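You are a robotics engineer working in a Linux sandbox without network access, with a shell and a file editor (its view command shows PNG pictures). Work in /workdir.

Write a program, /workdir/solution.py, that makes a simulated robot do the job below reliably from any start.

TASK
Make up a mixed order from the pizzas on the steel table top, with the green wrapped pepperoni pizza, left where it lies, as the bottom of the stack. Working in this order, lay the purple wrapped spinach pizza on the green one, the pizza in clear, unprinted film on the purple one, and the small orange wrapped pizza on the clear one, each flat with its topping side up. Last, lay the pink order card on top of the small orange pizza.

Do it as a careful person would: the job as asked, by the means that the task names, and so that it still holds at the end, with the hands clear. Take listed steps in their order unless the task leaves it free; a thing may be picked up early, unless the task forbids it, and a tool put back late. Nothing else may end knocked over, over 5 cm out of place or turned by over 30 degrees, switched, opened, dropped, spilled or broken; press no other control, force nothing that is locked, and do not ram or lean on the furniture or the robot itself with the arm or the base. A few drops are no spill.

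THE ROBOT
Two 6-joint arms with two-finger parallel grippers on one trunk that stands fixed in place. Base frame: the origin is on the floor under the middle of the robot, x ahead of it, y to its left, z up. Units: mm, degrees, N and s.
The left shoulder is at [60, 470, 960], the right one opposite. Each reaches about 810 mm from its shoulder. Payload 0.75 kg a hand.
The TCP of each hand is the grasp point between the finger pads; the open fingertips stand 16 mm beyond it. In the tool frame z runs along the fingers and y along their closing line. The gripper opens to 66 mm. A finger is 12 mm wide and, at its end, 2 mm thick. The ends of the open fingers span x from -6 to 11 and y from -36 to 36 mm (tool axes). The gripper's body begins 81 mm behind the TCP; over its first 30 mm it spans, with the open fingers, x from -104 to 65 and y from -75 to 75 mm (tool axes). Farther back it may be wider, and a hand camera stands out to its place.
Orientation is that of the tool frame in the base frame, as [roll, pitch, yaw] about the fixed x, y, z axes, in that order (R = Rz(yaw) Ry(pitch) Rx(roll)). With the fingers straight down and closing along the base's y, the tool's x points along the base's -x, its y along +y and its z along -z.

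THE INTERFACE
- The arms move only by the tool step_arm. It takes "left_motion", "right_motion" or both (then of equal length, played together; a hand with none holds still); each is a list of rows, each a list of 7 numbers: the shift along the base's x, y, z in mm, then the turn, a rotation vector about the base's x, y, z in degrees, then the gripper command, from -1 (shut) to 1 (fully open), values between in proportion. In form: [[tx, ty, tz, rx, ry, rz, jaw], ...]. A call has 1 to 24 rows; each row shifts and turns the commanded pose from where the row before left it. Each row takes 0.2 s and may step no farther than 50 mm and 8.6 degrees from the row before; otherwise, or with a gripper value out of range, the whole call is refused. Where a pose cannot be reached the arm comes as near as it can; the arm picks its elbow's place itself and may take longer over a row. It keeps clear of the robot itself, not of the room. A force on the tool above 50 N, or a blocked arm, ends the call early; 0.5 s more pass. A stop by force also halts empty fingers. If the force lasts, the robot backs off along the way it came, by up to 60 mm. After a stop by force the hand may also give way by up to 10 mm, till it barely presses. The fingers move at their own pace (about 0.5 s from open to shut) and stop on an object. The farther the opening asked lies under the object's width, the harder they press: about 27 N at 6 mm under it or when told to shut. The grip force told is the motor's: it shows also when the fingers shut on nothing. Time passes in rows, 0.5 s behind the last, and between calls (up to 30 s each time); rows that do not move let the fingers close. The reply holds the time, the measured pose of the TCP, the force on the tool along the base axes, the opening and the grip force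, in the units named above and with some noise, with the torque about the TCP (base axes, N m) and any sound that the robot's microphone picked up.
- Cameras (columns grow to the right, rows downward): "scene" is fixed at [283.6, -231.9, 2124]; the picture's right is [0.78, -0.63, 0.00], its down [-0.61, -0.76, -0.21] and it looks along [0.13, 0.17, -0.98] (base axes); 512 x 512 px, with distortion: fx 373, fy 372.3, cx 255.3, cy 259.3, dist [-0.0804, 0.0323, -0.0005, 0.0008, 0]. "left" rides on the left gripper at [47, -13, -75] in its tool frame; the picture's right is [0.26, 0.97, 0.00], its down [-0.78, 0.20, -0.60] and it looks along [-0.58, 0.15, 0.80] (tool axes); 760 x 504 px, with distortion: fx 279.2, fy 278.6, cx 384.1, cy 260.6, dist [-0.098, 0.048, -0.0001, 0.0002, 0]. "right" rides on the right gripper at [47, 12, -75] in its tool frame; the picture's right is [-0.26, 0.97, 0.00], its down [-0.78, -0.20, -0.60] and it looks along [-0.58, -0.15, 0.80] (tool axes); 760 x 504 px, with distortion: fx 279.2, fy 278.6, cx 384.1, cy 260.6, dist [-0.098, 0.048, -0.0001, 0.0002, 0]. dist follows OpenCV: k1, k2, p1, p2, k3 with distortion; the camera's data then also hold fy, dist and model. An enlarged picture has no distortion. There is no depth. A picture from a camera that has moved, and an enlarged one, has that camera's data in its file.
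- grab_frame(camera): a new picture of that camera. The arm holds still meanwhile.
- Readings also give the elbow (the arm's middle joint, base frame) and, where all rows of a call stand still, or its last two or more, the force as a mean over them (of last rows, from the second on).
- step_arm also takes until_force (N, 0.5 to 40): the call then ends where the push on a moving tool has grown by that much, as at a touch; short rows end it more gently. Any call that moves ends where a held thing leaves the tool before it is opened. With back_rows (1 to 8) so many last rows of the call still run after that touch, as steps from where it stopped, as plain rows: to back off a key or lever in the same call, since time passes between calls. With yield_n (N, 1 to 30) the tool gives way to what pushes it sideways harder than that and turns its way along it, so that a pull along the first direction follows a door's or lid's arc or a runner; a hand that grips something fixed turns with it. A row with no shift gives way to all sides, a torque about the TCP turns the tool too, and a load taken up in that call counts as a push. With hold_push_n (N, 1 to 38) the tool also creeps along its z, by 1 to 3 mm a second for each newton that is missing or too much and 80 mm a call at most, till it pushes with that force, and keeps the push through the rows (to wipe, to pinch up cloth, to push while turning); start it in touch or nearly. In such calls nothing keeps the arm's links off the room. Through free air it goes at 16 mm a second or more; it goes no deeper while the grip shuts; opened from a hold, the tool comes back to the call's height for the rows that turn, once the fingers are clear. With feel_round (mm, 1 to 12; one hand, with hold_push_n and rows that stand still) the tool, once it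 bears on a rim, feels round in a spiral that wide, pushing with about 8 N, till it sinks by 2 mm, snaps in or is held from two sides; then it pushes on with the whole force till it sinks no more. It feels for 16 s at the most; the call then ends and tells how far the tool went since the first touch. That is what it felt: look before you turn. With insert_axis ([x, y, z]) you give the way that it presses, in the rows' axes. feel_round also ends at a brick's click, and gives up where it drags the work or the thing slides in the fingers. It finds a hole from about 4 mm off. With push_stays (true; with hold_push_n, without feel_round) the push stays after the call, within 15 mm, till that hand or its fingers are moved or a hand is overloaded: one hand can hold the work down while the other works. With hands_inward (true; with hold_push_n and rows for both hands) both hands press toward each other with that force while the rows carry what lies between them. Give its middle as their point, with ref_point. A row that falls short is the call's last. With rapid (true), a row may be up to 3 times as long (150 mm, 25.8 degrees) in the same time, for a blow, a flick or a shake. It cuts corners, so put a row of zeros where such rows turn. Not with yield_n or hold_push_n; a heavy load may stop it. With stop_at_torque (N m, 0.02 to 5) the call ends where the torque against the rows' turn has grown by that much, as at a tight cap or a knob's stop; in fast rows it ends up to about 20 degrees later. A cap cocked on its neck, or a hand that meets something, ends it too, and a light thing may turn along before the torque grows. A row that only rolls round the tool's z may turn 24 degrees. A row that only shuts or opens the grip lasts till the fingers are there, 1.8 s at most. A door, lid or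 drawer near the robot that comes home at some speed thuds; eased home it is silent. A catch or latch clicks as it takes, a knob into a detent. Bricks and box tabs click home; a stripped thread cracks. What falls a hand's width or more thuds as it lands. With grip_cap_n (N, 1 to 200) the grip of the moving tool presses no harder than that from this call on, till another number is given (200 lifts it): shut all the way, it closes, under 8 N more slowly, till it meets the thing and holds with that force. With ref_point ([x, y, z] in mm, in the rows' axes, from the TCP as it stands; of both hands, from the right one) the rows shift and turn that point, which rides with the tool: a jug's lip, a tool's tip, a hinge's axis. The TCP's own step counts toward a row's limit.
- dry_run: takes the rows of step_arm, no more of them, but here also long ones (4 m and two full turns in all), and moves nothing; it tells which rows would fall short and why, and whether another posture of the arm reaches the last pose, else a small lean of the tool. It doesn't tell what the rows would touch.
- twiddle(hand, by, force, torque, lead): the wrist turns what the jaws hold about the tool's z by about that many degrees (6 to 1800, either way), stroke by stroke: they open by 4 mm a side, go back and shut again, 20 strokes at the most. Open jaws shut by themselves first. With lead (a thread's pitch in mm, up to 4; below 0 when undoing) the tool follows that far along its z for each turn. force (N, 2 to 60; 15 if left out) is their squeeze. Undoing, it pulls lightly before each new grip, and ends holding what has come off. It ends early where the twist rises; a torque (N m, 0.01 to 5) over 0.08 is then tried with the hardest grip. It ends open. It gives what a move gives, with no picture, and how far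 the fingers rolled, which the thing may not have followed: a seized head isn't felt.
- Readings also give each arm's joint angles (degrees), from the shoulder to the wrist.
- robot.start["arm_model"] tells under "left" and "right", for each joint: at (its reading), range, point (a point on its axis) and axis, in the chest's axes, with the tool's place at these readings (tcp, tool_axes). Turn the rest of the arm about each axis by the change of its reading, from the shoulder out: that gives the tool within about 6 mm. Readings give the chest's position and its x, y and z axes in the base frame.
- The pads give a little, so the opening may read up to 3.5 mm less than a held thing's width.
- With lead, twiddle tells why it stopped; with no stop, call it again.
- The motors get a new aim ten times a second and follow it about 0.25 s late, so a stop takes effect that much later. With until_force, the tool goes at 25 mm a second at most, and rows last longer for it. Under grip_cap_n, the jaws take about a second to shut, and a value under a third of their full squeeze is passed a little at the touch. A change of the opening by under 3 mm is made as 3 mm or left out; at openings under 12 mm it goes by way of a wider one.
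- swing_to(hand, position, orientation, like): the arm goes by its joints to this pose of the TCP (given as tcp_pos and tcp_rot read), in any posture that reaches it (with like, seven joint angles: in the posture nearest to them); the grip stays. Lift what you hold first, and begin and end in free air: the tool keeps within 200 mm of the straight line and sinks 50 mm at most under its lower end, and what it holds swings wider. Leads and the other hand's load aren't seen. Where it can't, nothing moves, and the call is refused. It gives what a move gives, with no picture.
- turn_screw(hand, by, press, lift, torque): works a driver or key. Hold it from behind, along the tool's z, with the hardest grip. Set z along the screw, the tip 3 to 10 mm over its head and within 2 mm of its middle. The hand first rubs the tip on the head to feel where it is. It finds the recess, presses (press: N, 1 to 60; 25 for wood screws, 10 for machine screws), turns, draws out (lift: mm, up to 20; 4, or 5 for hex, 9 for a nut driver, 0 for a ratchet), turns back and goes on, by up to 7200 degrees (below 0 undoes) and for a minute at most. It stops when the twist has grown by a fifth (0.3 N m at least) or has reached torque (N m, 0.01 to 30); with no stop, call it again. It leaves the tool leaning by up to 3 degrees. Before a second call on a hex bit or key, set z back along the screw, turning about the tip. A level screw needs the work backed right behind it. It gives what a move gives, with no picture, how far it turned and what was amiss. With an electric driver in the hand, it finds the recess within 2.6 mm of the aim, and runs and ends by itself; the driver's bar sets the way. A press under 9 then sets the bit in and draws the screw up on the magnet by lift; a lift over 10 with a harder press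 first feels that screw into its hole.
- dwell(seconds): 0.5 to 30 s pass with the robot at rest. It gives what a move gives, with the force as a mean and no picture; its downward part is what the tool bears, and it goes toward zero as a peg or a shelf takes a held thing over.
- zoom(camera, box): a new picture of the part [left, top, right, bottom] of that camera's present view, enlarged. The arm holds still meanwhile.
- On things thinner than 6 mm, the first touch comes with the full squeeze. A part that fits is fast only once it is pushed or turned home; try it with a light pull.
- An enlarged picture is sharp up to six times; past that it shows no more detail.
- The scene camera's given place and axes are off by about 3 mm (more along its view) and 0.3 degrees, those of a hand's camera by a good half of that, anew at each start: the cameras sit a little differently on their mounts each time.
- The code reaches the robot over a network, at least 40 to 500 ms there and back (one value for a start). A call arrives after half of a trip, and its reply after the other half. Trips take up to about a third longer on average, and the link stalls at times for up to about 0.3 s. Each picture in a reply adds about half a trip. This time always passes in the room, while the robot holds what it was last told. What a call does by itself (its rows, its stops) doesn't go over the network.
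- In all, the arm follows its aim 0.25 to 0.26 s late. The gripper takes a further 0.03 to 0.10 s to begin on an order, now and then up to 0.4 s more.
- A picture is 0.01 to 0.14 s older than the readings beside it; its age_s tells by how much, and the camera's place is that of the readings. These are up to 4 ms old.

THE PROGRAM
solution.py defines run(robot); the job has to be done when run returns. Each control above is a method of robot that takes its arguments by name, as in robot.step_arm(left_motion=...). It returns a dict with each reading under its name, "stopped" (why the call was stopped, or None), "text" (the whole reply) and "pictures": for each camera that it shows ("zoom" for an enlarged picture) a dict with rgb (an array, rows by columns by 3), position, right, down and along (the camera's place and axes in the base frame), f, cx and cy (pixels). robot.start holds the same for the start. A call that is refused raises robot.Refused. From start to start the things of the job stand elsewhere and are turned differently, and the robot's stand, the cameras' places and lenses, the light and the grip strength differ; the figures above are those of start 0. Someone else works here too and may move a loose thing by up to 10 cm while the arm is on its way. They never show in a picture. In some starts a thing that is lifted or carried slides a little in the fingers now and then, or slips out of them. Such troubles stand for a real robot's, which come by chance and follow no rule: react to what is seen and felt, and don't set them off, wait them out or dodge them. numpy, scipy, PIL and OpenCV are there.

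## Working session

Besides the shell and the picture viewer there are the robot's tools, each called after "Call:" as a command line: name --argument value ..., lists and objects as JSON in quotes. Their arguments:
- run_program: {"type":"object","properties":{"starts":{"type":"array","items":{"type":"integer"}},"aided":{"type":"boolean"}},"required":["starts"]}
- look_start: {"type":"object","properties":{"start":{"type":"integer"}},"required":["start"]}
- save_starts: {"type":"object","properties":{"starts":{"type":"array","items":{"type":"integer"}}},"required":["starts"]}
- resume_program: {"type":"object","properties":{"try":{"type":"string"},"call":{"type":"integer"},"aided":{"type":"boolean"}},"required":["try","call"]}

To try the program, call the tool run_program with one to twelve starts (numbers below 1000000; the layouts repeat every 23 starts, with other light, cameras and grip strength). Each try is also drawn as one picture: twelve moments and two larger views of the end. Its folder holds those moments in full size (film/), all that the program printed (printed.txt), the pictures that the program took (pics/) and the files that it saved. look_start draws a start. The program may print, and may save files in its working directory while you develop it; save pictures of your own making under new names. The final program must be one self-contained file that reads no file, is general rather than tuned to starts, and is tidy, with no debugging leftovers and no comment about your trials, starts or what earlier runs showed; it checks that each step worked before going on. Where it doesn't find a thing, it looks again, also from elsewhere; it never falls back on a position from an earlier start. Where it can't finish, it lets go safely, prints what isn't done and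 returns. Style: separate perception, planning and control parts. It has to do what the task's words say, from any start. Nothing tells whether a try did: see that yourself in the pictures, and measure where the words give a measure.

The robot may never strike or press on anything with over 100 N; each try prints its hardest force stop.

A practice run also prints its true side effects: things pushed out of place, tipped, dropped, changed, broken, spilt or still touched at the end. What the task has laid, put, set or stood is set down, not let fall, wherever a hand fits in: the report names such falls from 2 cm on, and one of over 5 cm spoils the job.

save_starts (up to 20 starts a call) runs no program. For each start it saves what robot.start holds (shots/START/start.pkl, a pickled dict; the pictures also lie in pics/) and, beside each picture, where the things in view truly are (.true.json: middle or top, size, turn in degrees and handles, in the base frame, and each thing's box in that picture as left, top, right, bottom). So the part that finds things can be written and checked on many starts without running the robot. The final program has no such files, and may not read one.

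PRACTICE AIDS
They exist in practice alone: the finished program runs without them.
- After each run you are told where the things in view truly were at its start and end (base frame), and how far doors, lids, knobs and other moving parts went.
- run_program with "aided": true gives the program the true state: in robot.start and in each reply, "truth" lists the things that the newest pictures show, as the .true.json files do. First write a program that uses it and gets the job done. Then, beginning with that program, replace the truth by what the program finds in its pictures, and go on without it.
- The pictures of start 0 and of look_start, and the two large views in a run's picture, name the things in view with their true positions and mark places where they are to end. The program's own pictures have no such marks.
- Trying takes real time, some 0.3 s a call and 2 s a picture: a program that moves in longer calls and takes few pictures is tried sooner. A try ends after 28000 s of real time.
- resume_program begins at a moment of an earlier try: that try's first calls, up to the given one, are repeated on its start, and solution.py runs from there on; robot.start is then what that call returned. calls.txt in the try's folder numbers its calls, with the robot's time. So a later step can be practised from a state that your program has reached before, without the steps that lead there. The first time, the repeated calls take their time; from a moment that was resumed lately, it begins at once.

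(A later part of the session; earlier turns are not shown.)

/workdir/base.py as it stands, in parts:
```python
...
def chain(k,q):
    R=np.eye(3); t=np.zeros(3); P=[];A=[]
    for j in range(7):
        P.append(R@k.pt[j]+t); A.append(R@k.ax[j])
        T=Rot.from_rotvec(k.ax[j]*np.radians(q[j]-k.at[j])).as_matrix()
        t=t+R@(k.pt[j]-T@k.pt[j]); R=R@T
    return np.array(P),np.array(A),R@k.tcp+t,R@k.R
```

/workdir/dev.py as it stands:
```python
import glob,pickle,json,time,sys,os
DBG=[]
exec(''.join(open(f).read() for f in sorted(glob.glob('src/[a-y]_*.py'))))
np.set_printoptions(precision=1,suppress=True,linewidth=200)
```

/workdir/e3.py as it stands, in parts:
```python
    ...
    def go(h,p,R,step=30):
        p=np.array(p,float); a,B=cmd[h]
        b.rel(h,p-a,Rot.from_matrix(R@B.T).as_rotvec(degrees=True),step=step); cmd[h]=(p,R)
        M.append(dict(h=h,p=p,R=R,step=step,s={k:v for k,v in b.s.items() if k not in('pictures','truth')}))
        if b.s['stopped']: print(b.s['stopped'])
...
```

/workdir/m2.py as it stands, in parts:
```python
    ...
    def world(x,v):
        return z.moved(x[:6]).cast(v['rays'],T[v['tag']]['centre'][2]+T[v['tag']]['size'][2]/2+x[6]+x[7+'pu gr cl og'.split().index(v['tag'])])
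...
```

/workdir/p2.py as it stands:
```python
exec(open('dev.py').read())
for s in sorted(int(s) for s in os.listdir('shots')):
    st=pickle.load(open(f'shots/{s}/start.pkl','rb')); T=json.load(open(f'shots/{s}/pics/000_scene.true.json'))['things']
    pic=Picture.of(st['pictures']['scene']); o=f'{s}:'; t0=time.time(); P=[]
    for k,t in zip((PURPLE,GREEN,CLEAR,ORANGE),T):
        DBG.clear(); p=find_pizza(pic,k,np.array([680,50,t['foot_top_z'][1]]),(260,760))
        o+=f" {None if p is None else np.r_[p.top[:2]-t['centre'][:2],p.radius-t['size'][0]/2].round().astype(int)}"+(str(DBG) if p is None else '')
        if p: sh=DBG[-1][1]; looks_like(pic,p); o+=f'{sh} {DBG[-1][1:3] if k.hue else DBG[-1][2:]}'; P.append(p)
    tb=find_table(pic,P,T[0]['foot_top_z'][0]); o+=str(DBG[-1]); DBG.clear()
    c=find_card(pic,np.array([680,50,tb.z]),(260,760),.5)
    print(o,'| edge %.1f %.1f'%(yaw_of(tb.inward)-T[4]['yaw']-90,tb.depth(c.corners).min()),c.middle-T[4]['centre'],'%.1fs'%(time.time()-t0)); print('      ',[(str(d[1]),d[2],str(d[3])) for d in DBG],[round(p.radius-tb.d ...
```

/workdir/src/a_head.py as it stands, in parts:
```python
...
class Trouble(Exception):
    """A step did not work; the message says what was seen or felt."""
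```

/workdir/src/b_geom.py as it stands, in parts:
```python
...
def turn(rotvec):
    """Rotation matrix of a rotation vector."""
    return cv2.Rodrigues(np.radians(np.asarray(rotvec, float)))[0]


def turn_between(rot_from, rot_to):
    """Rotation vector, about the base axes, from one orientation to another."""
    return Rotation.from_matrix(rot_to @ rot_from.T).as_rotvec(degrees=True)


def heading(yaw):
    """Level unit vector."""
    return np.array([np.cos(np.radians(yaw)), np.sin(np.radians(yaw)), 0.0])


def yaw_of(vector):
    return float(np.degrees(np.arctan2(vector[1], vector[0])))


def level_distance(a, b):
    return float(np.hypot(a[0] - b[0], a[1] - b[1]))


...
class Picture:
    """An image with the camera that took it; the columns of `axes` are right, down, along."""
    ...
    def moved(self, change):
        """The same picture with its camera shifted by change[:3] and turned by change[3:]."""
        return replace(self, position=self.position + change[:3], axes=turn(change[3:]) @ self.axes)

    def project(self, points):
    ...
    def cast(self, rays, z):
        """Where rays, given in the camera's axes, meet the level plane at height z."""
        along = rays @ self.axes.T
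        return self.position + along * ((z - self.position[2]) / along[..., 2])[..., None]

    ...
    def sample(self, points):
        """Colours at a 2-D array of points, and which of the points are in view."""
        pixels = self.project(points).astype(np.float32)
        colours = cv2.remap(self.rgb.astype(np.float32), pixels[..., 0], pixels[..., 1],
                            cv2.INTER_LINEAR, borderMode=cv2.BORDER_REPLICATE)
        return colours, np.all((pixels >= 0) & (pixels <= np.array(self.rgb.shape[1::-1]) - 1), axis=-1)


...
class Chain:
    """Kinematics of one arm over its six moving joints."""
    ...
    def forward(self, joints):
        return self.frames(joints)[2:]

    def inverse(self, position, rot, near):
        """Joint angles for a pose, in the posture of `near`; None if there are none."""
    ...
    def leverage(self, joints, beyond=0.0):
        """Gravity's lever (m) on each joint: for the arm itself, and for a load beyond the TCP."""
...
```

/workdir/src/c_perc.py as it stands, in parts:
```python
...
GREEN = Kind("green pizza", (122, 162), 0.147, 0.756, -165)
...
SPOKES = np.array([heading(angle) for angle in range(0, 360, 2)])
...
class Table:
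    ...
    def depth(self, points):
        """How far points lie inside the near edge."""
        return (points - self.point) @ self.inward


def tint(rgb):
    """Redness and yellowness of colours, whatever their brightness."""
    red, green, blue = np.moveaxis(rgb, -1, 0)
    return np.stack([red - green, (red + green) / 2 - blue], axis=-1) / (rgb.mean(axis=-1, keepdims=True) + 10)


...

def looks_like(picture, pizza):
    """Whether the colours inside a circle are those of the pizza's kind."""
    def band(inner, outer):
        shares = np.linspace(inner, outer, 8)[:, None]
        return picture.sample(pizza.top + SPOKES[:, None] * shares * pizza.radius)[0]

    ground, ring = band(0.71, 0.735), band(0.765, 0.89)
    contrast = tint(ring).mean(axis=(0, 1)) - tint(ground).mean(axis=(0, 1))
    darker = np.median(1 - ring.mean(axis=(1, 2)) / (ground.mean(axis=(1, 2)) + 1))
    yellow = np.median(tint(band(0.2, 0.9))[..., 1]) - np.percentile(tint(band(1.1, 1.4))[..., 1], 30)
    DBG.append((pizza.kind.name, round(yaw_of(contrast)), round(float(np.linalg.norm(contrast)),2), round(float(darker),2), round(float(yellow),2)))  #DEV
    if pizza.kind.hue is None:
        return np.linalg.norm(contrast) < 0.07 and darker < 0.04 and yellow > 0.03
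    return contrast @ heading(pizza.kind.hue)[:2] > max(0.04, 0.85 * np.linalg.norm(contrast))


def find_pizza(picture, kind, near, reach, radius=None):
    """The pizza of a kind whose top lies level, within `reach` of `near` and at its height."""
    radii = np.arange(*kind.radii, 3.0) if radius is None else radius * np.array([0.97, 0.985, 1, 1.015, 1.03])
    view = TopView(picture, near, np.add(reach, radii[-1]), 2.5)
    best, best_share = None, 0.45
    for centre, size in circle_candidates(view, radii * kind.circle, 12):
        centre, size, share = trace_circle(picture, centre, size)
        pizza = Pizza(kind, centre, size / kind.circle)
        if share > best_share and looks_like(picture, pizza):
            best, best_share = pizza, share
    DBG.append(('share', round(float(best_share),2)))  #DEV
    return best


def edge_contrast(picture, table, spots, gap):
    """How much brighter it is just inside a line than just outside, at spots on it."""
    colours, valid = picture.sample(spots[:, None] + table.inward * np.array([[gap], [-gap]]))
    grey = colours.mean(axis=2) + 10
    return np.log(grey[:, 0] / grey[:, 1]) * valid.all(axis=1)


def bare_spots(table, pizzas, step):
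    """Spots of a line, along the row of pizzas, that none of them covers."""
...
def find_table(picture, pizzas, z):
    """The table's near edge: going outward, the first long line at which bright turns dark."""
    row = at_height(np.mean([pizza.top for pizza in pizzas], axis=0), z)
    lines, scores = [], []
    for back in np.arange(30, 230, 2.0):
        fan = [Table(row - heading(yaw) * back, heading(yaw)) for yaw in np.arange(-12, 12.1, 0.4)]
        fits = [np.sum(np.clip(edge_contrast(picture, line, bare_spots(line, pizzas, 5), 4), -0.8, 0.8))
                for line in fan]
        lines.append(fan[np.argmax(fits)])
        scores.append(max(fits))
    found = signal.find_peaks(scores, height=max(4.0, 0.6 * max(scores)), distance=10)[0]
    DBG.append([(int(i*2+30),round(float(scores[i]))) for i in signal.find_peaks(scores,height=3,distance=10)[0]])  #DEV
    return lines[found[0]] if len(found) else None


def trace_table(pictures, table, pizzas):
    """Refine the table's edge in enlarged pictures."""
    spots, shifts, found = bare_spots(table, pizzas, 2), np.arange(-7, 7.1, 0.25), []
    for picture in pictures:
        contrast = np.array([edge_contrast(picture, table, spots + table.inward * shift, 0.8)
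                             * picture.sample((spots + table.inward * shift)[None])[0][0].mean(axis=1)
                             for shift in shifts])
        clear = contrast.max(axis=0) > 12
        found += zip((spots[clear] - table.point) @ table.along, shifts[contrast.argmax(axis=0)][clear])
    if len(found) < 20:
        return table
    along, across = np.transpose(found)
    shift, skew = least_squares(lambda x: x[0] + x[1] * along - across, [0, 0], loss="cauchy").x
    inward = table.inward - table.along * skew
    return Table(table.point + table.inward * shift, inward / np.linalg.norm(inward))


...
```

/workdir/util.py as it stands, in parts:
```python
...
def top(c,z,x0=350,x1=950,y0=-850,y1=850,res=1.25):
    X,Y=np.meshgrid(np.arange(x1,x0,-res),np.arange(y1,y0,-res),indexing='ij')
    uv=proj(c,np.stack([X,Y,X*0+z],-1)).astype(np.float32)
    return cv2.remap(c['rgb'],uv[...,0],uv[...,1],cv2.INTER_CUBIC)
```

```bash
cd /workdir; python3 - <<'E'
s=open('src/c_perc.py').read()
a=s.index('def looks_like'); b=s.index('def find_pizza')
s=s[:a]+'''def chequered(picture, centre, radius):
    """How clearly a label's two rows of squares run round outside a circle, from 0 to about 1."""
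    rows = picture.sample(centre + SPOKES[:, None] * radius * np.array([[1.075], [1.165]]))[0].mean(axis=2)
    wave = rows[:, 0] - rows[:, 1]
    wave = np.tanh((wave - ndimage.gaussian_filter1d(wave, 4, mode="wrap")) / 8)
    return 2 * np.abs(np.fft.rfft(wave))[22:36].max() / len(wave)


def looks_like(picture, pizza):
    """Whether the pattern and the colours inside a circle are those of the pizza's kind."""
    def band(inner, outer):
        shares = np.linspace(inner, outer, 8)[:, None]
        return tint(picture.sample(pizza.top + SPOKES[:, None] * shares * pizza.radius)[0])

    def labelled(circle):
        DBG.append(round(float(chequered(picture, pizza.top, pizza.radius * circle)),2))  #DEV
        return chequered(picture, pizza.top, pizza.radius * circle) > 0.45

    if pizza.kind.hue is None:
        yellow = np.median(band(0.2, 0.9)[..., 1]) - np.percentile(band(1.1, 1.4)[..., 1], 30)
        return yellow > 0.03 and not labelled(GREEN.circle) and not labelled(pizza.kind.circle)
    contrast = band(0.765, 0.89).mean(axis=(0, 1)) - band(0.71, 0.735).mean(axis=(0, 1))
    return (contrast @ heading(pizza.kind.hue)[:2] > max(0.025, 0.8 * np.linalg.norm(contrast))
            and labelled(pizza.kind.circle))


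'''+s[b:]
a=s.index('    lines, scores = [], []'); b=s.index('def trace_table')
s=s[:a]+'''
    def score(line):
        return np.sum(np.clip(edge_contrast(picture, line, bare_spots(line, pizzas, 5), 4), -0.8, 0.8))

    lines = [[Table(row - heading(yaw) * back, heading(yaw)) for back in np.arange(20, 230, 2.0)]
             for yaw in np.arange(-14, 14.1, 0.4)]
    scores = np.array([[score(line) for line in parallels] for parallels in lines])
    best = np.argmax(scores.max(axis=1))
    found = signal.find_peaks(scores[best], height=max(4.0, 0.5 * scores.max()), distance=10)[0]
    DBG.append([(int(i*2+20),round(float(scores[best][i]))) for i in signal.find_peaks(scores[best],height=3,distance=10)[0]])  #DEV
    return lines[best][found[0]] if len(found) else None


'''+s[b:]
open('src/c_perc.py','w').write(s)
s=open('p2.py').read()
s=s.replace("sh=DBG[-1][1]; looks_like(pic,p); o+=f'{sh} {DBG[-1][1:3] if k.hue else DBG[-1][2:]}'","DBG.clear(); looks_like(pic,p); o+=f'{DBG}'")
s=s.replace("""'%.1fs'%(time.time()-t0)); print('      ',[(str(d[1]),d[2],str(d[3])) for d in DBG],""","")
open('p2.py','w').write(s)
E
python3 p2.py
cat > src/d_calib.py <<'E'
# ------------------------------------------------------------------ calibration

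WORKTOP_HEIGHT = 900.0      # of a usual work table; only the first guess for the calibration


@dataclass
class Sighting:
    """Points on a pizza's top as the scene camera and a hand's camera saw them at one time."""
    hand: str
    joints: np.ndarray
    overhead: Picture
    rays: np.ndarray
    close: Picture      # with its camera given in the tool's frame
    pixels: np.ndarray
    height: float       # of the points above the table


class Calibration:
    """The table's height and the errors of the cameras' mounts and of the joints' readings.

    `values` holds the table's height, the scene camera's shift and turn, and for each hand the
    offsets of its joints and its camera's shift and turn.
    """
    SPREAD = np.r_[40, 3.5, 3.5, 7, [0.3] * 3,
                   np.tile([1.2, 1.2, 1.2, 3, 2, 3, 3, 2, 3.5, 0.2, 0.2, 0.2], 2)]

    def __init__(self, chains):
        self.chains = chains
        self.values = np.zeros(len(self.SPREAD))
        self.sightings = []

    @property
    def table_z(self):
        return WORKTOP_HEIGHT + self.values[0]

    def _of(self, hand):
        return self.values[7:].reshape(2, -1)[HANDS.index(hand)]

    def offsets(self, hand):
        return self._of(hand)[:6]

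    def scene(self, picture):
        """A picture of the scene camera, with that camera where it truly is."""
        return picture.moved(self.values[1:7])

    def hand_view(self, hand, joints, picture):
        """A picture with its camera in the tool's frame, put into the base frame by the joints' readings."""
        position, rot = self.chains[hand].forward(joints + self.offsets(hand))
        picture = picture.moved(self._of(hand)[6:])
        return replace(picture, position=position + rot @ picture.position, axes=rot @ picture.axes)

    def _misses(self, seen):
        points = self.scene(seen.overhead).cast(seen.rays, self.table_z + seen.height)
        return (self.hand_view(seen.hand, seen.joints, seen.close).project(points) - seen.pixels).ravel()

    def _fit(self, sightings):
        """Fit all values; returns the worst sighting's error in pixels."""
        def residuals(values):
            self.values = values
            return np.concatenate([self._misses(seen) * np.sqrt(10 / len(seen.pixels)) for seen in sightings]
                                  + [values / self.SPREAD])

        self.values = least_squares(residuals, 0 * self.values, x_scale=self.SPREAD, max_nfev=15).x
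        return max(np.sqrt(np.mean(self._misses(seen) ** 2)) for seen in sightings)

    def add(self, sighting):
        """Take in a sighting; if they don't all agree then, leave out the one that fits least."""
        self.sightings.append(sighting)
        if self._fit(self.sightings) > 2.5 and len(self.sightings) > 1:
            self.sightings = min(([seen for seen in self.sightings if seen is not odd]
                                  for odd in self.sightings), key=self._fit)
            self._fit(self.sightings)

    def count(self, hand):
        return sum(seen.hand == hand for seen in self.sightings)


E
cat > src/e_plan.py <<'E'
# ------------------------------------------------------------------ planning

GRIP_DEPTH = 52.0           # how far the fingers should reach over a pizza's rim
PINCH_DEPTH = 16.0          # and over the card's edge
EDGE_GAP = 3.0              # between the lower fingertip and the table or the stack
SAFE_HEIGHT = 200.0         # of the TCP over the table, for swings and long moves


@dataclass
class Pose:
    """A pose of the hand, given by the point between its fingertips."""
    tip: np.ndarray
    rot: np.ndarray

    @classmethod
    def of_tcp(cls, position, rot):
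        return cls(position + rot[:, 2] * TIP, rot)

    @property
    def tcp(self):
        return self.tip - self.ahead * TIP

    @property
    def ahead(self):
        return self.rot[:, 2]

    def shifted(self, shift):
        return Pose(self.tip + shift, self.rot)

    def at_height(self, z):
        return Pose(at_height(self.tip, z), self.rot)


def hand_rot(hand, yaw, pitch=0.0, roll=0.0):
    """Fingers pointing toward `yaw` and down by `pitch`.

    At roll 0 one finger is above the other, with the camera on the inner side; at roll 90 they
    are side by side, with the camera below.
    """
    flat = np.array([[0, 0, 1.0], [0, 1.0, 0], [-1.0, 0, 0]])
    return turn(UP * yaw) @ turn([0, pitch, 0]) @ turn([SIDE[hand] * (roll - 90), 0, 0]) @ flat


def hand_outline(opening):
    """Points on the outside of the fingers and the gripper's body, from between the fingertips."""
    fingers = [(x, side * (opening / 2 + thick), -back)
               for back, thick, wide in ((0, 3, 5), (20, 11, 9), (40, 20, 13), (65, 38, 18), (97, 42, 25))
               for x in (-wide, wide) for side in (-1, 1)]
    body = [(x, side * y, -back) for back in (97, 130) for side in (-1, 1)
            for x, y in ((-104, 25), (-70, 25), (-35, 60), (35, 60), (65, 35))]
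    return np.array(fingers + body, float)


@dataclass
class World:
    """What has been seen of the table and of the pizzas that lie on it."""
    table: Table
    pizzas: dict

    def clearance(self, pose, opening, handled=None):
        """The least gap between a hand and the table or any pizza but the handled kind."""
        points = pose.tip + hand_outline(opening) @ pose.rot.T
        gaps = [np.maximum(-self.table.depth(points), points[:, 2] - self.table.z)]
        for pizza in self.pizzas.values():
            if pizza.kind is not handled:
                beside = np.linalg.norm((points - pizza.top)[:, :2], axis=1) - pizza.radius
                gaps.append(np.maximum(beside, points[:, 2] - pizza.top[2]))
        return float(np.min(gaps))


class Reach:
    """Which ways one arm can go.  Joint angles are true ones here, not readings."""

    def __init__(self, hand, calibration):
        self.hand, self.chain, self.calibration = hand, calibration.chains[hand], calibration

    def pose(self, joints):
        return Pose.of_tcp(*self.chain.forward(joints))

    def bearing(self, point):
        return yaw_of(point - self.chain.shoulder)

    def allows(self, joints):
        """Inside the joints' ranges, with neither the elbow nor the wrist stretched straight."""
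        read = joints - self.calibration.offsets(self.hand)
        inside = np.all((read > self.chain.limits[:, 0] + 3) & (read < self.chain.limits[:, 1] - 3))
        return inside and read[2] > 28 and abs(read[4]) > 12

    def postures(self, pose):
        joints = self.chain.inverse(pose.tcp, pose.rot,
                                    [-SIDE[self.hand] * self.bearing(pose.tcp - 200 * pose.ahead),
                                     10, 120, 0, -50, 90])
        if joints is None:
            return []
        both = (np.array([joints, joints * [1, 1, 1, 1, -1, 1] + [0, 0, 0, 180, 0, 180]]) + 180) % 360 - 180
        return sorted(filter(self.allows, both), key=lambda posture: abs(posture[3]))

    def path(self, joints, poses, step=25.0):
        """Joint angles, row by row, for straight moves through poses; None if the arm can't."""
        rows = []
        for goal in poses:
            start = self.pose(joints)
            shift, twist = goal.tip - start.tip, turn_between(start.rot, goal.rot)
            count = int(np.ceil(max(np.linalg.norm(shift), 5 * np.linalg.norm(twist), 0.1) / step))
            for share in np.arange(1, count + 1) / count:
                pose = Pose(start.tip + shift * share, turn(twist * share) @ start.rot)
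                last, joints = joints, self.chain.inverse(pose.tcp, pose.rot, joints)
                if joints is None or not self.allows(joints) or np.abs(joints - last).max() > 25:
                    return None
                rows.append(joints)
        return rows

    def route(self, joints, poses, world):
        """A way to the first pose from which the others can be gone through; None if there is none.

        It is given as the poses to pass, the posture to swing to then (or None), and more poses.
        """
        here, goal, safe = self.pose(joints), poses[0], world.table.z + SAFE_HEIGHT
        rise, above = here.at_height(max(safe, here.tip[2])), goal.at_height(max(safe, goal.tip[2]))
        margin = min([40] + [world.clearance(end, FULL_OPENING) - 2 for end in (here, goal)])
        direct = self.path(joints, [goal])
        if (direct and self.path(direct[-1], poses)
                and all(world.clearance(self.pose(row), FULL_OPENING) > margin for row in direct)):
            return [goal], None, []
        if self.path(joints, [rise, above] + poses):
            return [rise, above, goal], None, []
        for posture in self.postures(above):
            if self.path(posture, poses):
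                return [rise], posture, [goal]
        return None


@dataclass
class Move:
    """Poses for one hand; it goes to the first through free air."""
    hand: str
    poses: list
    depth: float = 0.0      # of a grip


def rest_move(reach, table):
    tip = at_height(reach.chain.shoulder + [300, SIDE[reach.hand] * 60, 0], table.z + SAFE_HEIGHT)
    return Move(reach.hand, [Pose(tip, hand_rot(reach.hand, reach.bearing(tip)))])


def view_moves(reach, point, side, pitch, roll):
    """Ways to look at a point with the hand's camera, the nearest to the wished one first."""
    hand, outward = reach.hand, SIDE[reach.hand]
    for distance in (250, 215):
        for more_pitch in (0, -12, 12):
            for more_side in (0, 10, -10, 20, -20):
                yaw = reach.bearing(point) + outward * (side + more_side)
                slope = np.radians(38 + max(pitch + more_pitch, 0) / 3)
                sight = heading(yaw + outward * 15 * np.cos(np.radians(roll))) * np.cos(slope) - UP * np.sin(slope)
                yield Move(hand, [Pose.of_tcp(point - sight * distance,
                                              hand_rot(hand, yaw, pitch + more_pitch, roll))])


def card_extent(card, direction):
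    """How far the card reaches from its middle in a direction."""
    sides = (card.corners[[1, 3]] - card.corners[0]) / 2
    return float(1 / np.max(np.abs(sides @ direction) / np.sum(sides ** 2, axis=1)))


def grip_moves(hand, world, middle, extent, depth, handled=None):
    """Ways to slip the fingers over what overhangs the table: a stand-off and the grip itself.

    `extent` gives the thing's reach from its middle in a direction.
    """
    table = world.table
    for skew in (0, 8, -8, 16, -16, 25, -25, 35, -35):
        yaw = yaw_of(table.inward) - SIDE[hand] * skew
        ahead = heading(yaw)
        rim = middle - ahead * extent(ahead)
        room = (-table.depth(rim) - EDGE_GAP - 5 * abs(ahead @ table.along)) / (ahead @ table.inward)
        grip = Pose(rim + ahead * min(room, depth), hand_rot(hand, yaw))
        for stand_off in (40, 25, 12):
            ready = Pose(rim - ahead * stand_off, grip.rot)
            if room > 3 and all(world.clearance(pose, FULL_OPENING, handled) > 2 for pose in (ready, grip)):
                yield Move(hand, [ready, grip], min(room, depth))


def lay_moves(hand, world, start, pizza, base):
    """Ways to carry a held pizza low over the table and onto `base`, those nearest its middle first.

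    The pizza ends as far in as it can while the lower finger has room to open.
    """
    table, lever = world.table, at_height(pizza.middle - start.tip, 0)
    lift = base.top[2] + pizza.thickness / 2 + 22
    options = []
    for skew in np.arange(-40, 41, 5.0):
        yaw = yaw_of(table.inward) + skew
        rot, held = hand_rot(hand, yaw, -0.5), turn(UP * (yaw - yaw_of(start.ahead))) @ lever
        down = Pose(base.top - held / np.linalg.norm(held) * base.radius + UP * (pizza.thickness / 2 + 1), rot)
        while world.clearance(down, FULL_OPENING, pizza.kind) < EDGE_GAP + 2:
            blocked = World(table, {}).clearance(down, FULL_OPENING) < EDGE_GAP + 2
            down = down.shifted(-table.inward if blocked else -heading(yaw))
        off_middle = level_distance(down.tip + held, base.top)
        if off_middle < base.radius - 15 and table.depth(down.tip + held) > 15:
            options.append((off_middle + 0.3 * abs(skew + SIDE[hand] * 20), down))
    for _, down in sorted(options, key=lambda option: option[0]):
        gap = level_distance(pizza.top, base.top) - pizza.radius - base.radius - 45
        beside = start.shifted(table.along * np.sign((base.top - pizza.top) @ table.along) * max(gap, 0))
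        yield Move(hand, [beside, beside.at_height(lift), down.at_height(lift), down])


def push_moves(reaches, world, pizza, target):
    """Ways to push a pizza's middle to `target` with shut fingers: before, after, and drawn back."""
    way = heading(yaw_of(target - pizza.top))
    begin = pizza.middle - way * (pizza.radius + 18)
    end = at_height(target, begin[2]) - way * pizza.radius
    for reach in reaches:
        for pitch, roll in ((10, 0), (0, 0), (20, 0), (50, 90), (35, 90), (70, 90)):
            for skew in (0, 12, -12, 25, -25, 45, -45):
                rot = hand_rot(reach.hand, yaw_of(way) + skew, pitch, roll)
                poses = [Pose(begin, rot), Pose(end, rot), Pose(begin, rot)]
                if all(world.clearance(pose, 0, pizza.kind) > 2 for pose in poses):
                    yield Move(reach.hand, poses)


def drag_moves(reaches, world, spots, shift, handled=None):
    """Ways to press the fingertips on one of the spots and draw it along: above, on, moved, off."""
    for pitch in (75, 60, 48, 38):
        for reach in reaches:
            for spot in spots:
                rot = hand_rot(reach.hand, reach.bearing(spot), pitch, 90)
                on = Pose(spot + UP * 6 * np.cos(np.radians(pitch)), rot)
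                poses = [on.shifted(UP * 25), on, on.shifted(shift), on.shifted(shift + UP * 30)]
                if all(world.clearance(pose, 14, handled) > 0 for pose in poses):
                    yield Move(reach.hand, poses)


def way_to_edge(world, middle, radius, depth, handled=None):
    """The shift that brings a thing's middle to `depth` inside the edge, clear of the pizzas."""
    table = world.table
    others = [pizza for pizza in world.pizzas.values() if pizza.kind is not handled]

    def cost(shift):
        overlap = sum(max(0, radius + other.radius + 10 * share - level_distance(middle + shift * share, other.top))
                      for other in others for share in np.linspace(0.2, 1, 5))
        return 10 * overlap + np.linalg.norm(shift)

    return min((table.inward * (depth - table.depth(middle)) + table.along * aside
                for aside in range(-250, 251, 5)), key=cost)


def card_moves(reach, world, start, card, base):
    """Ways to carry the held card over `base` and dip its far edge onto it.

    The last three poses are for the opened hand: the lower finger lets the near edge down,
    draws out from under it, and rises.
    """
    held = (card.corners - start.tip) @ start.rot * [1, 0, 1]
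    high = base.top[2] + 70
    inside = start.shifted(world.table.inward * 30 + UP * 15)
    for short in (0, 20, 40, 60):
        for skew in (25, 35, 16, 45):
            yaw = reach.bearing(base.top) + SIDE[reach.hand] * skew
            level, dipped, steep = (hand_rot(reach.hand, yaw, pitch) for pitch in (0, 27, 42))
            flat_tip = base.top - heading(yaw) * short - level @ held.mean(axis=0)
            far = held[np.argmax(held[:, 2])]
            dip = Pose(flat_tip + (level - dipped) @ far + UP * 3, dipped)
            opened = steep[:, 1] * np.sign(steep[2, 1]) * (CARD_OPENING / 2 + 3)
            down = Pose(flat_tip + opened + UP * 3, steep)
            out = down.shifted(-heading(yaw) * (18 - held[:, 2].min()))
            yield Move(reach.hand, [inside, inside.at_height(high), Pose(at_height(dip.tip, high), level),
                                    dip.at_height(high), dip, down, out, out.shifted(UP * 40)])


E
sed -i 's/^EDGE_GAP = 3.0 /CARD_OPENING = 24.0         # lets the card tip down between the fingers\nEDGE_GAP = 3.0 /' src/e_plan.py
cat > src/f_ctrl.py <<'E'
# ------------------------------------------------------------------ control

class Arm:
    """Moves one hand through true poses.

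    The joints stop short of their command by friction and sag under weight, so the command leads
    them by that much.  How much it is, is learned from the moves through free air.
    """
    # Per joint, in degrees: friction, friction and sag per m of the arm's own leverage, sag per N m of load.
    LAG = np.array([[0.15, 0, 0, 0], [0.53, 1.0, 1.8, 0.15], [0.43, 0, 1.4, 0.15],
                    [0.18, 0, 3.5, 0.5], [0.24, 0, 3.8, 0.5], [0.13, 0, 0, 0]])
    LAG_SPREAD = np.array([[0.05, 0, 0, 0], [0.1, 0.2, 0.3, 0.06], [0.08, 0.1, 0.5, 0.08],
                           [0.06, 0, 2, 0.3], [0.06, 0, 2, 0.3], [0.04, 0, 0, 0]])

    def __init__(self, robot, hand, calibration):
        self.robot, self.hand, self.calibration = robot, hand, calibration
        self.chain, self.reach = calibration.chains[hand], Reach(hand, calibration)
        self.reading = robot.start
        self.opening = FULL_OPENING
        self.load = (0.0, 0.0)      # downward force on the hand, and how far beyond the TCP it acts
        self.command = self.chain.forward(self.read_joints)
        self.command_known = False
        self.senses = np.zeros(6)   # which way each joint moved last
        self.lag = self.LAG.copy()
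        self.lag_doubt = np.array([np.diag(spread ** 2) for spread in self.LAG_SPREAD])

    @property
    def read_joints(self):
        return np.array(self.reading[f"{self.hand}_joint angles"])[Chain.MOVING]

    @property
    def joints(self):
        return self.read_joints + self.calibration.offsets(self.hand)

    @property
    def pose(self):
        return self.reach.pose(self.joints)

    @property
    def width(self):
        return self.reading[f"{self.hand}_width"]

    def _lag_terms(self, joints):
        force, beyond = self.load
        own, load = self.chain.leverage(joints, beyond)
        return np.stack([-self.senses, -self.senses * np.abs(own), own, force * load], axis=1)

    def _learn(self, aim, moved):
        terms, misses = self._lag_terms(aim), self.read_joints - aim
        LOG.append(dict(cam='lag', hand=self.hand, terms=terms, misses=misses, moved=moved, lag=self.lag.copy()))  #DEV
        for joint in np.flatnonzero(moved & (np.abs(misses) < 1)):
            doubt = self.lag_doubt[joint] @ terms[joint]
            gain = doubt / (terms[joint] @ doubt + 0.1 ** 2)
            self.lag[joint] += gain * misses[joint]
            self.lag_doubt[joint] -= np.outer(gain, doubt)

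    def _play(self, commands):
        jaw = 2 * self.opening / FULL_OPENING - 1
        for first in range(0, len(commands), 24):
            rows = []
            for position, rot in commands[first:first + 24]:
                rows.append(np.r_[position - self.command[0], turn_between(self.command[1], rot), jaw].tolist())
                self.command = position, rot
            known, self.command_known = self.command_known, False
            self.reading = self.robot.step_arm(**{f"{self.hand}_motion": rows})
            stop = self.reading["stopped"] or next((key for key in self.reading if "out of reach" in key), None)
            if stop:
                joints = self.read_joints
                self.command = self.chain.forward(joints - np.sum(self.lag * self._lag_terms(joints), axis=1))
                raise Trouble(f"the {self.hand} arm stopped: {stop}")
            self.command_known = known

    def move(self, poses, step=25.0, free=True):
        """Go straight through poses, by `step` mm a row; `free` says that nothing is touched."""
        path = self.reach.path(self.joints, poses, step)
        if path is None:
            raise Trouble(f"the {self.hand} arm can't go that way")
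        last, runs, commands = self.read_joints, np.zeros(6), []
        for aim in np.array(path) - self.calibration.offsets(self.hand):
            moving = np.abs(aim - last) > 0.06
            senses = np.where(moving, np.sign(aim - last), self.senses)
            runs = runs * (senses == self.senses) + np.abs(aim - last) * moving
            last, self.senses = np.where(moving, aim, last), senses
            commands.append(self.chain.forward(aim - np.sum(self.lag * self._lag_terms(aim), axis=1)))
        self._play(commands)
        miss = np.linalg.norm(self.pose.tip - poses[-1].tip)
        dev_move(self, poses[-1], free)  #DEV
        if free and self.command_known:
            if miss > 15:
                raise Trouble(f"the {self.hand} hand is held {miss:.0f} mm off its aim")
            self._learn(last, runs > 0.4)

    def swing(self, joints):
        """Go by the joints to a posture; afterwards the commanded pose is known for sure."""
        aim = joints - self.calibration.offsets(self.hand)
        position, rot = self.chain.forward(aim)
        self.senses, self.command_known = np.sign(aim - self.read_joints), False
        self.reading = self.robot.swing_to(
            hand=self.hand, position=position.tolist(), like=np.insert(aim, 2, 0).tolist(),
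            orientation=Rotation.from_matrix(rot).as_euler("xyz", degrees=True).tolist())
        dev_move(self, self.reach.pose(joints), 'swing')  #DEV
        if self.reading["stopped"]:
            self.command = self.chain.forward(self.read_joints)
            raise Trouble(f"the {self.hand} arm stopped: {self.reading['stopped']}")
        self.command, self.command_known = (position, rot), True

    def travel(self, route):
        before, posture, after = route
        self.move(before)
        if posture is not None:
            self.swing(posture)
            self.move(after)

    def grip(self, opening):
        if opening != self.opening:
            self.opening = opening
            self._play([self.command] * 2)

    def picture(self):
        """A new picture of the hand's camera, with that camera given in the tool's frame."""
        picture = Picture.of(self.robot.grab_frame(camera=self.hand)["pictures"][self.hand])
        rot = Rotation.from_euler("xyz", self.reading[f"{self.hand}_tcp_rot"], degrees=True).as_matrix()
        return replace(picture, position=(picture.position - self.reading[f"{self.hand}_tcp_pos"]) @ rot,
                       axes=rot.T @ picture.axes)


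class SceneCamera:
    """Takes pictures from above; their camera is given as it is read, not as it is calibrated."""

    def __init__(self, robot):
        self.robot = robot
        self.frame = Picture.of(robot.start["pictures"]["scene"])

    def whole(self):
        return Picture.of(self.robot.grab_frame(camera="scene")["pictures"]["scene"])

    def zoom(self, centre, reach):
        pixels = self.frame.project(centre + SPOKES * reach)
        size = np.array(self.frame.rgb.shape[1::-1])
        side = min(int(np.ptp(pixels, axis=0).max()), size.min())
        corner = np.clip((pixels.min(axis=0) + pixels.max(axis=0) - side) / 2, 0, size - side).astype(int)
        box = np.r_[corner, corner + side].tolist()
        return Picture.of(self.robot.zoom(camera="scene", box=box)["pictures"]["zoom"])


E
```

```text
0: [ 3 -1 -1][1.25] [ 3  0 -1][1.14] [ 1 -3  0][0.26, 0.15] [ 3  2 -1][1.14][(78, 20), (130, 37)] | edge 0.6 -8.2 [ 4.  -2.5 -1. ] [52, 55, 100, 42]
1: [-1  7 -1][1.23] [ 0  7 -1][1.21] [1 9 1][0.27, 0.16] [-2  8 -1][1.12][(28, 3), (82, 28), (122, 44)] | edge 0.0 -15.5 [-1.2  5.7 -2. ] [42, 53, 109, 46]
2: [-1 -1  0][1.27] [ 0 -1  0][1.24] [-2 -2  0][0.26, 0.14] [-1 -1 -1][1.23][(82, 37), (204, 5), (224, 6)] | edge -0.8 -5.9 [-1.7 -3.8 -2. ] [48, 50, 41, 39]
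5: [-3 -2 -1][1.26] [-4 -2 -1][1.24] [-3 -3  0][0.28, 0.13] [-5 -2 -1][1.17][(24, 4), (90, 37)] | edge -0.8 -2.9 [-5.4 -7.8 -2. ] [58, 55, 58, 37]
6: [ 0 -8 -1][1.27] [ 2 -7 -1][1.24] [ 0 -9  0][0.25, 0.16] [ 3 -6 -1][1.21][(72, 33), (206, 8)] | edge -0.8 -2.0 [  2.6 -12.6  -1. ] [60, 56, 113, 36]
7: [-8  9 -1][1.27] [-8  9 -1][1.25] [-8  8  1][0.27, 0.15] [-8 12 -2][1.21][(22, 4), (84, 31)] | edge -0.6 -5.3 [-9.8  1.5 -2. ] [39, 49, 109, 40]
8: [ 1  0 -1][1.26] [ 3  1 -1][1.25] [ 0 -1  0][0.3, 0.13] [ 5  3 -1][1.26][(78, 23), (144, 7), (200, 12)] | edge -0.2 -2.8 [ 5.8 -9.2 -1. ] [53, 52, 103, 35]
9: [-2  1 -1][1.24] [-2  1 -1][1.24] [-3  1  0][0.29, 0.15] [-1  1 -1][1.21][(22, 4), (84, 31), (226, 5)] | edge 0.0 -7.2 [-3.1 -4.2 -1. ] [50, 46, 42, 41]
12: [0 5 0][1.27] [0 4 0][1.26] [0 6 1][0.29, 0.16] [0 3 0][1.17][(84, 40), (172, 11)] | edge -0.4 -1.8 [-1.3  1.3 -2. ] [47, 49, 40, 37]
13: [8 0 0][1.27] [ 8 -2  0][1.24] [7 1 1][0.31, 0.19] [ 9 -3  0][1.12][(70, 39)] | edge 0.0 -4.2 [ 9.  -6.8 -2. ] [53, 48, 97, 41]
14: [ 0 -2  0][1.27] [ 0 -1  0][1.26] [-1 -2  0][0.26, 0.22] [ 1 -1 -1][1.23][(28, 6), (90, 37), (158, 5), (216, 12)] | edge -0.6 -4.9 [-0.5 -4.9 -2. ] [40, 45, 27, 39]
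15: [-4  1  0][1.26] [-3  0  0][1.27] [-5  1  0][0.26, 0.18] [-2  1 -1][1.26][(22, 7), (88, 37), (148, 6), (206, 12)] | edge -0.6 -2.8 [-2.2 -3.7 -2. ] [51, 45, 29, 38]
16: [ -6 -10   0][1.26] [ -6 -11   0][1.26] [-6 -9  0][0.29, 0.15] [ -5 -12   0][1.24][(84, 34), (172, 8), (200, 5), (226, 10)] | edge -0.6 -3.2 [ -7.5 -20.   -2. ] [46, 47, 44, 35]
18: [  4 -11  -1][1.25] [  5 -11  -1][1.27] [  4 -13   0][0.27, 0.11] [  7 -11  -1][1.26][(76, 23), (134, 12), (194, 13), (216, 5)] | edge -0.6 -2.4 [  6.5 -26.   -2. ] [59, 54, 120, 35]
19: [-1  3 -1][1.23] [-1  5 -1][1.26] [-3  5  0][0.23, 0.16] [-1  5 -2][1.21][(88, 45), (110, 3), (130, 4), (220, 81)] | edge 0.4 -2.4 [ 1.8 -1.2 -2. ] [29, 34, 116, 41]
```

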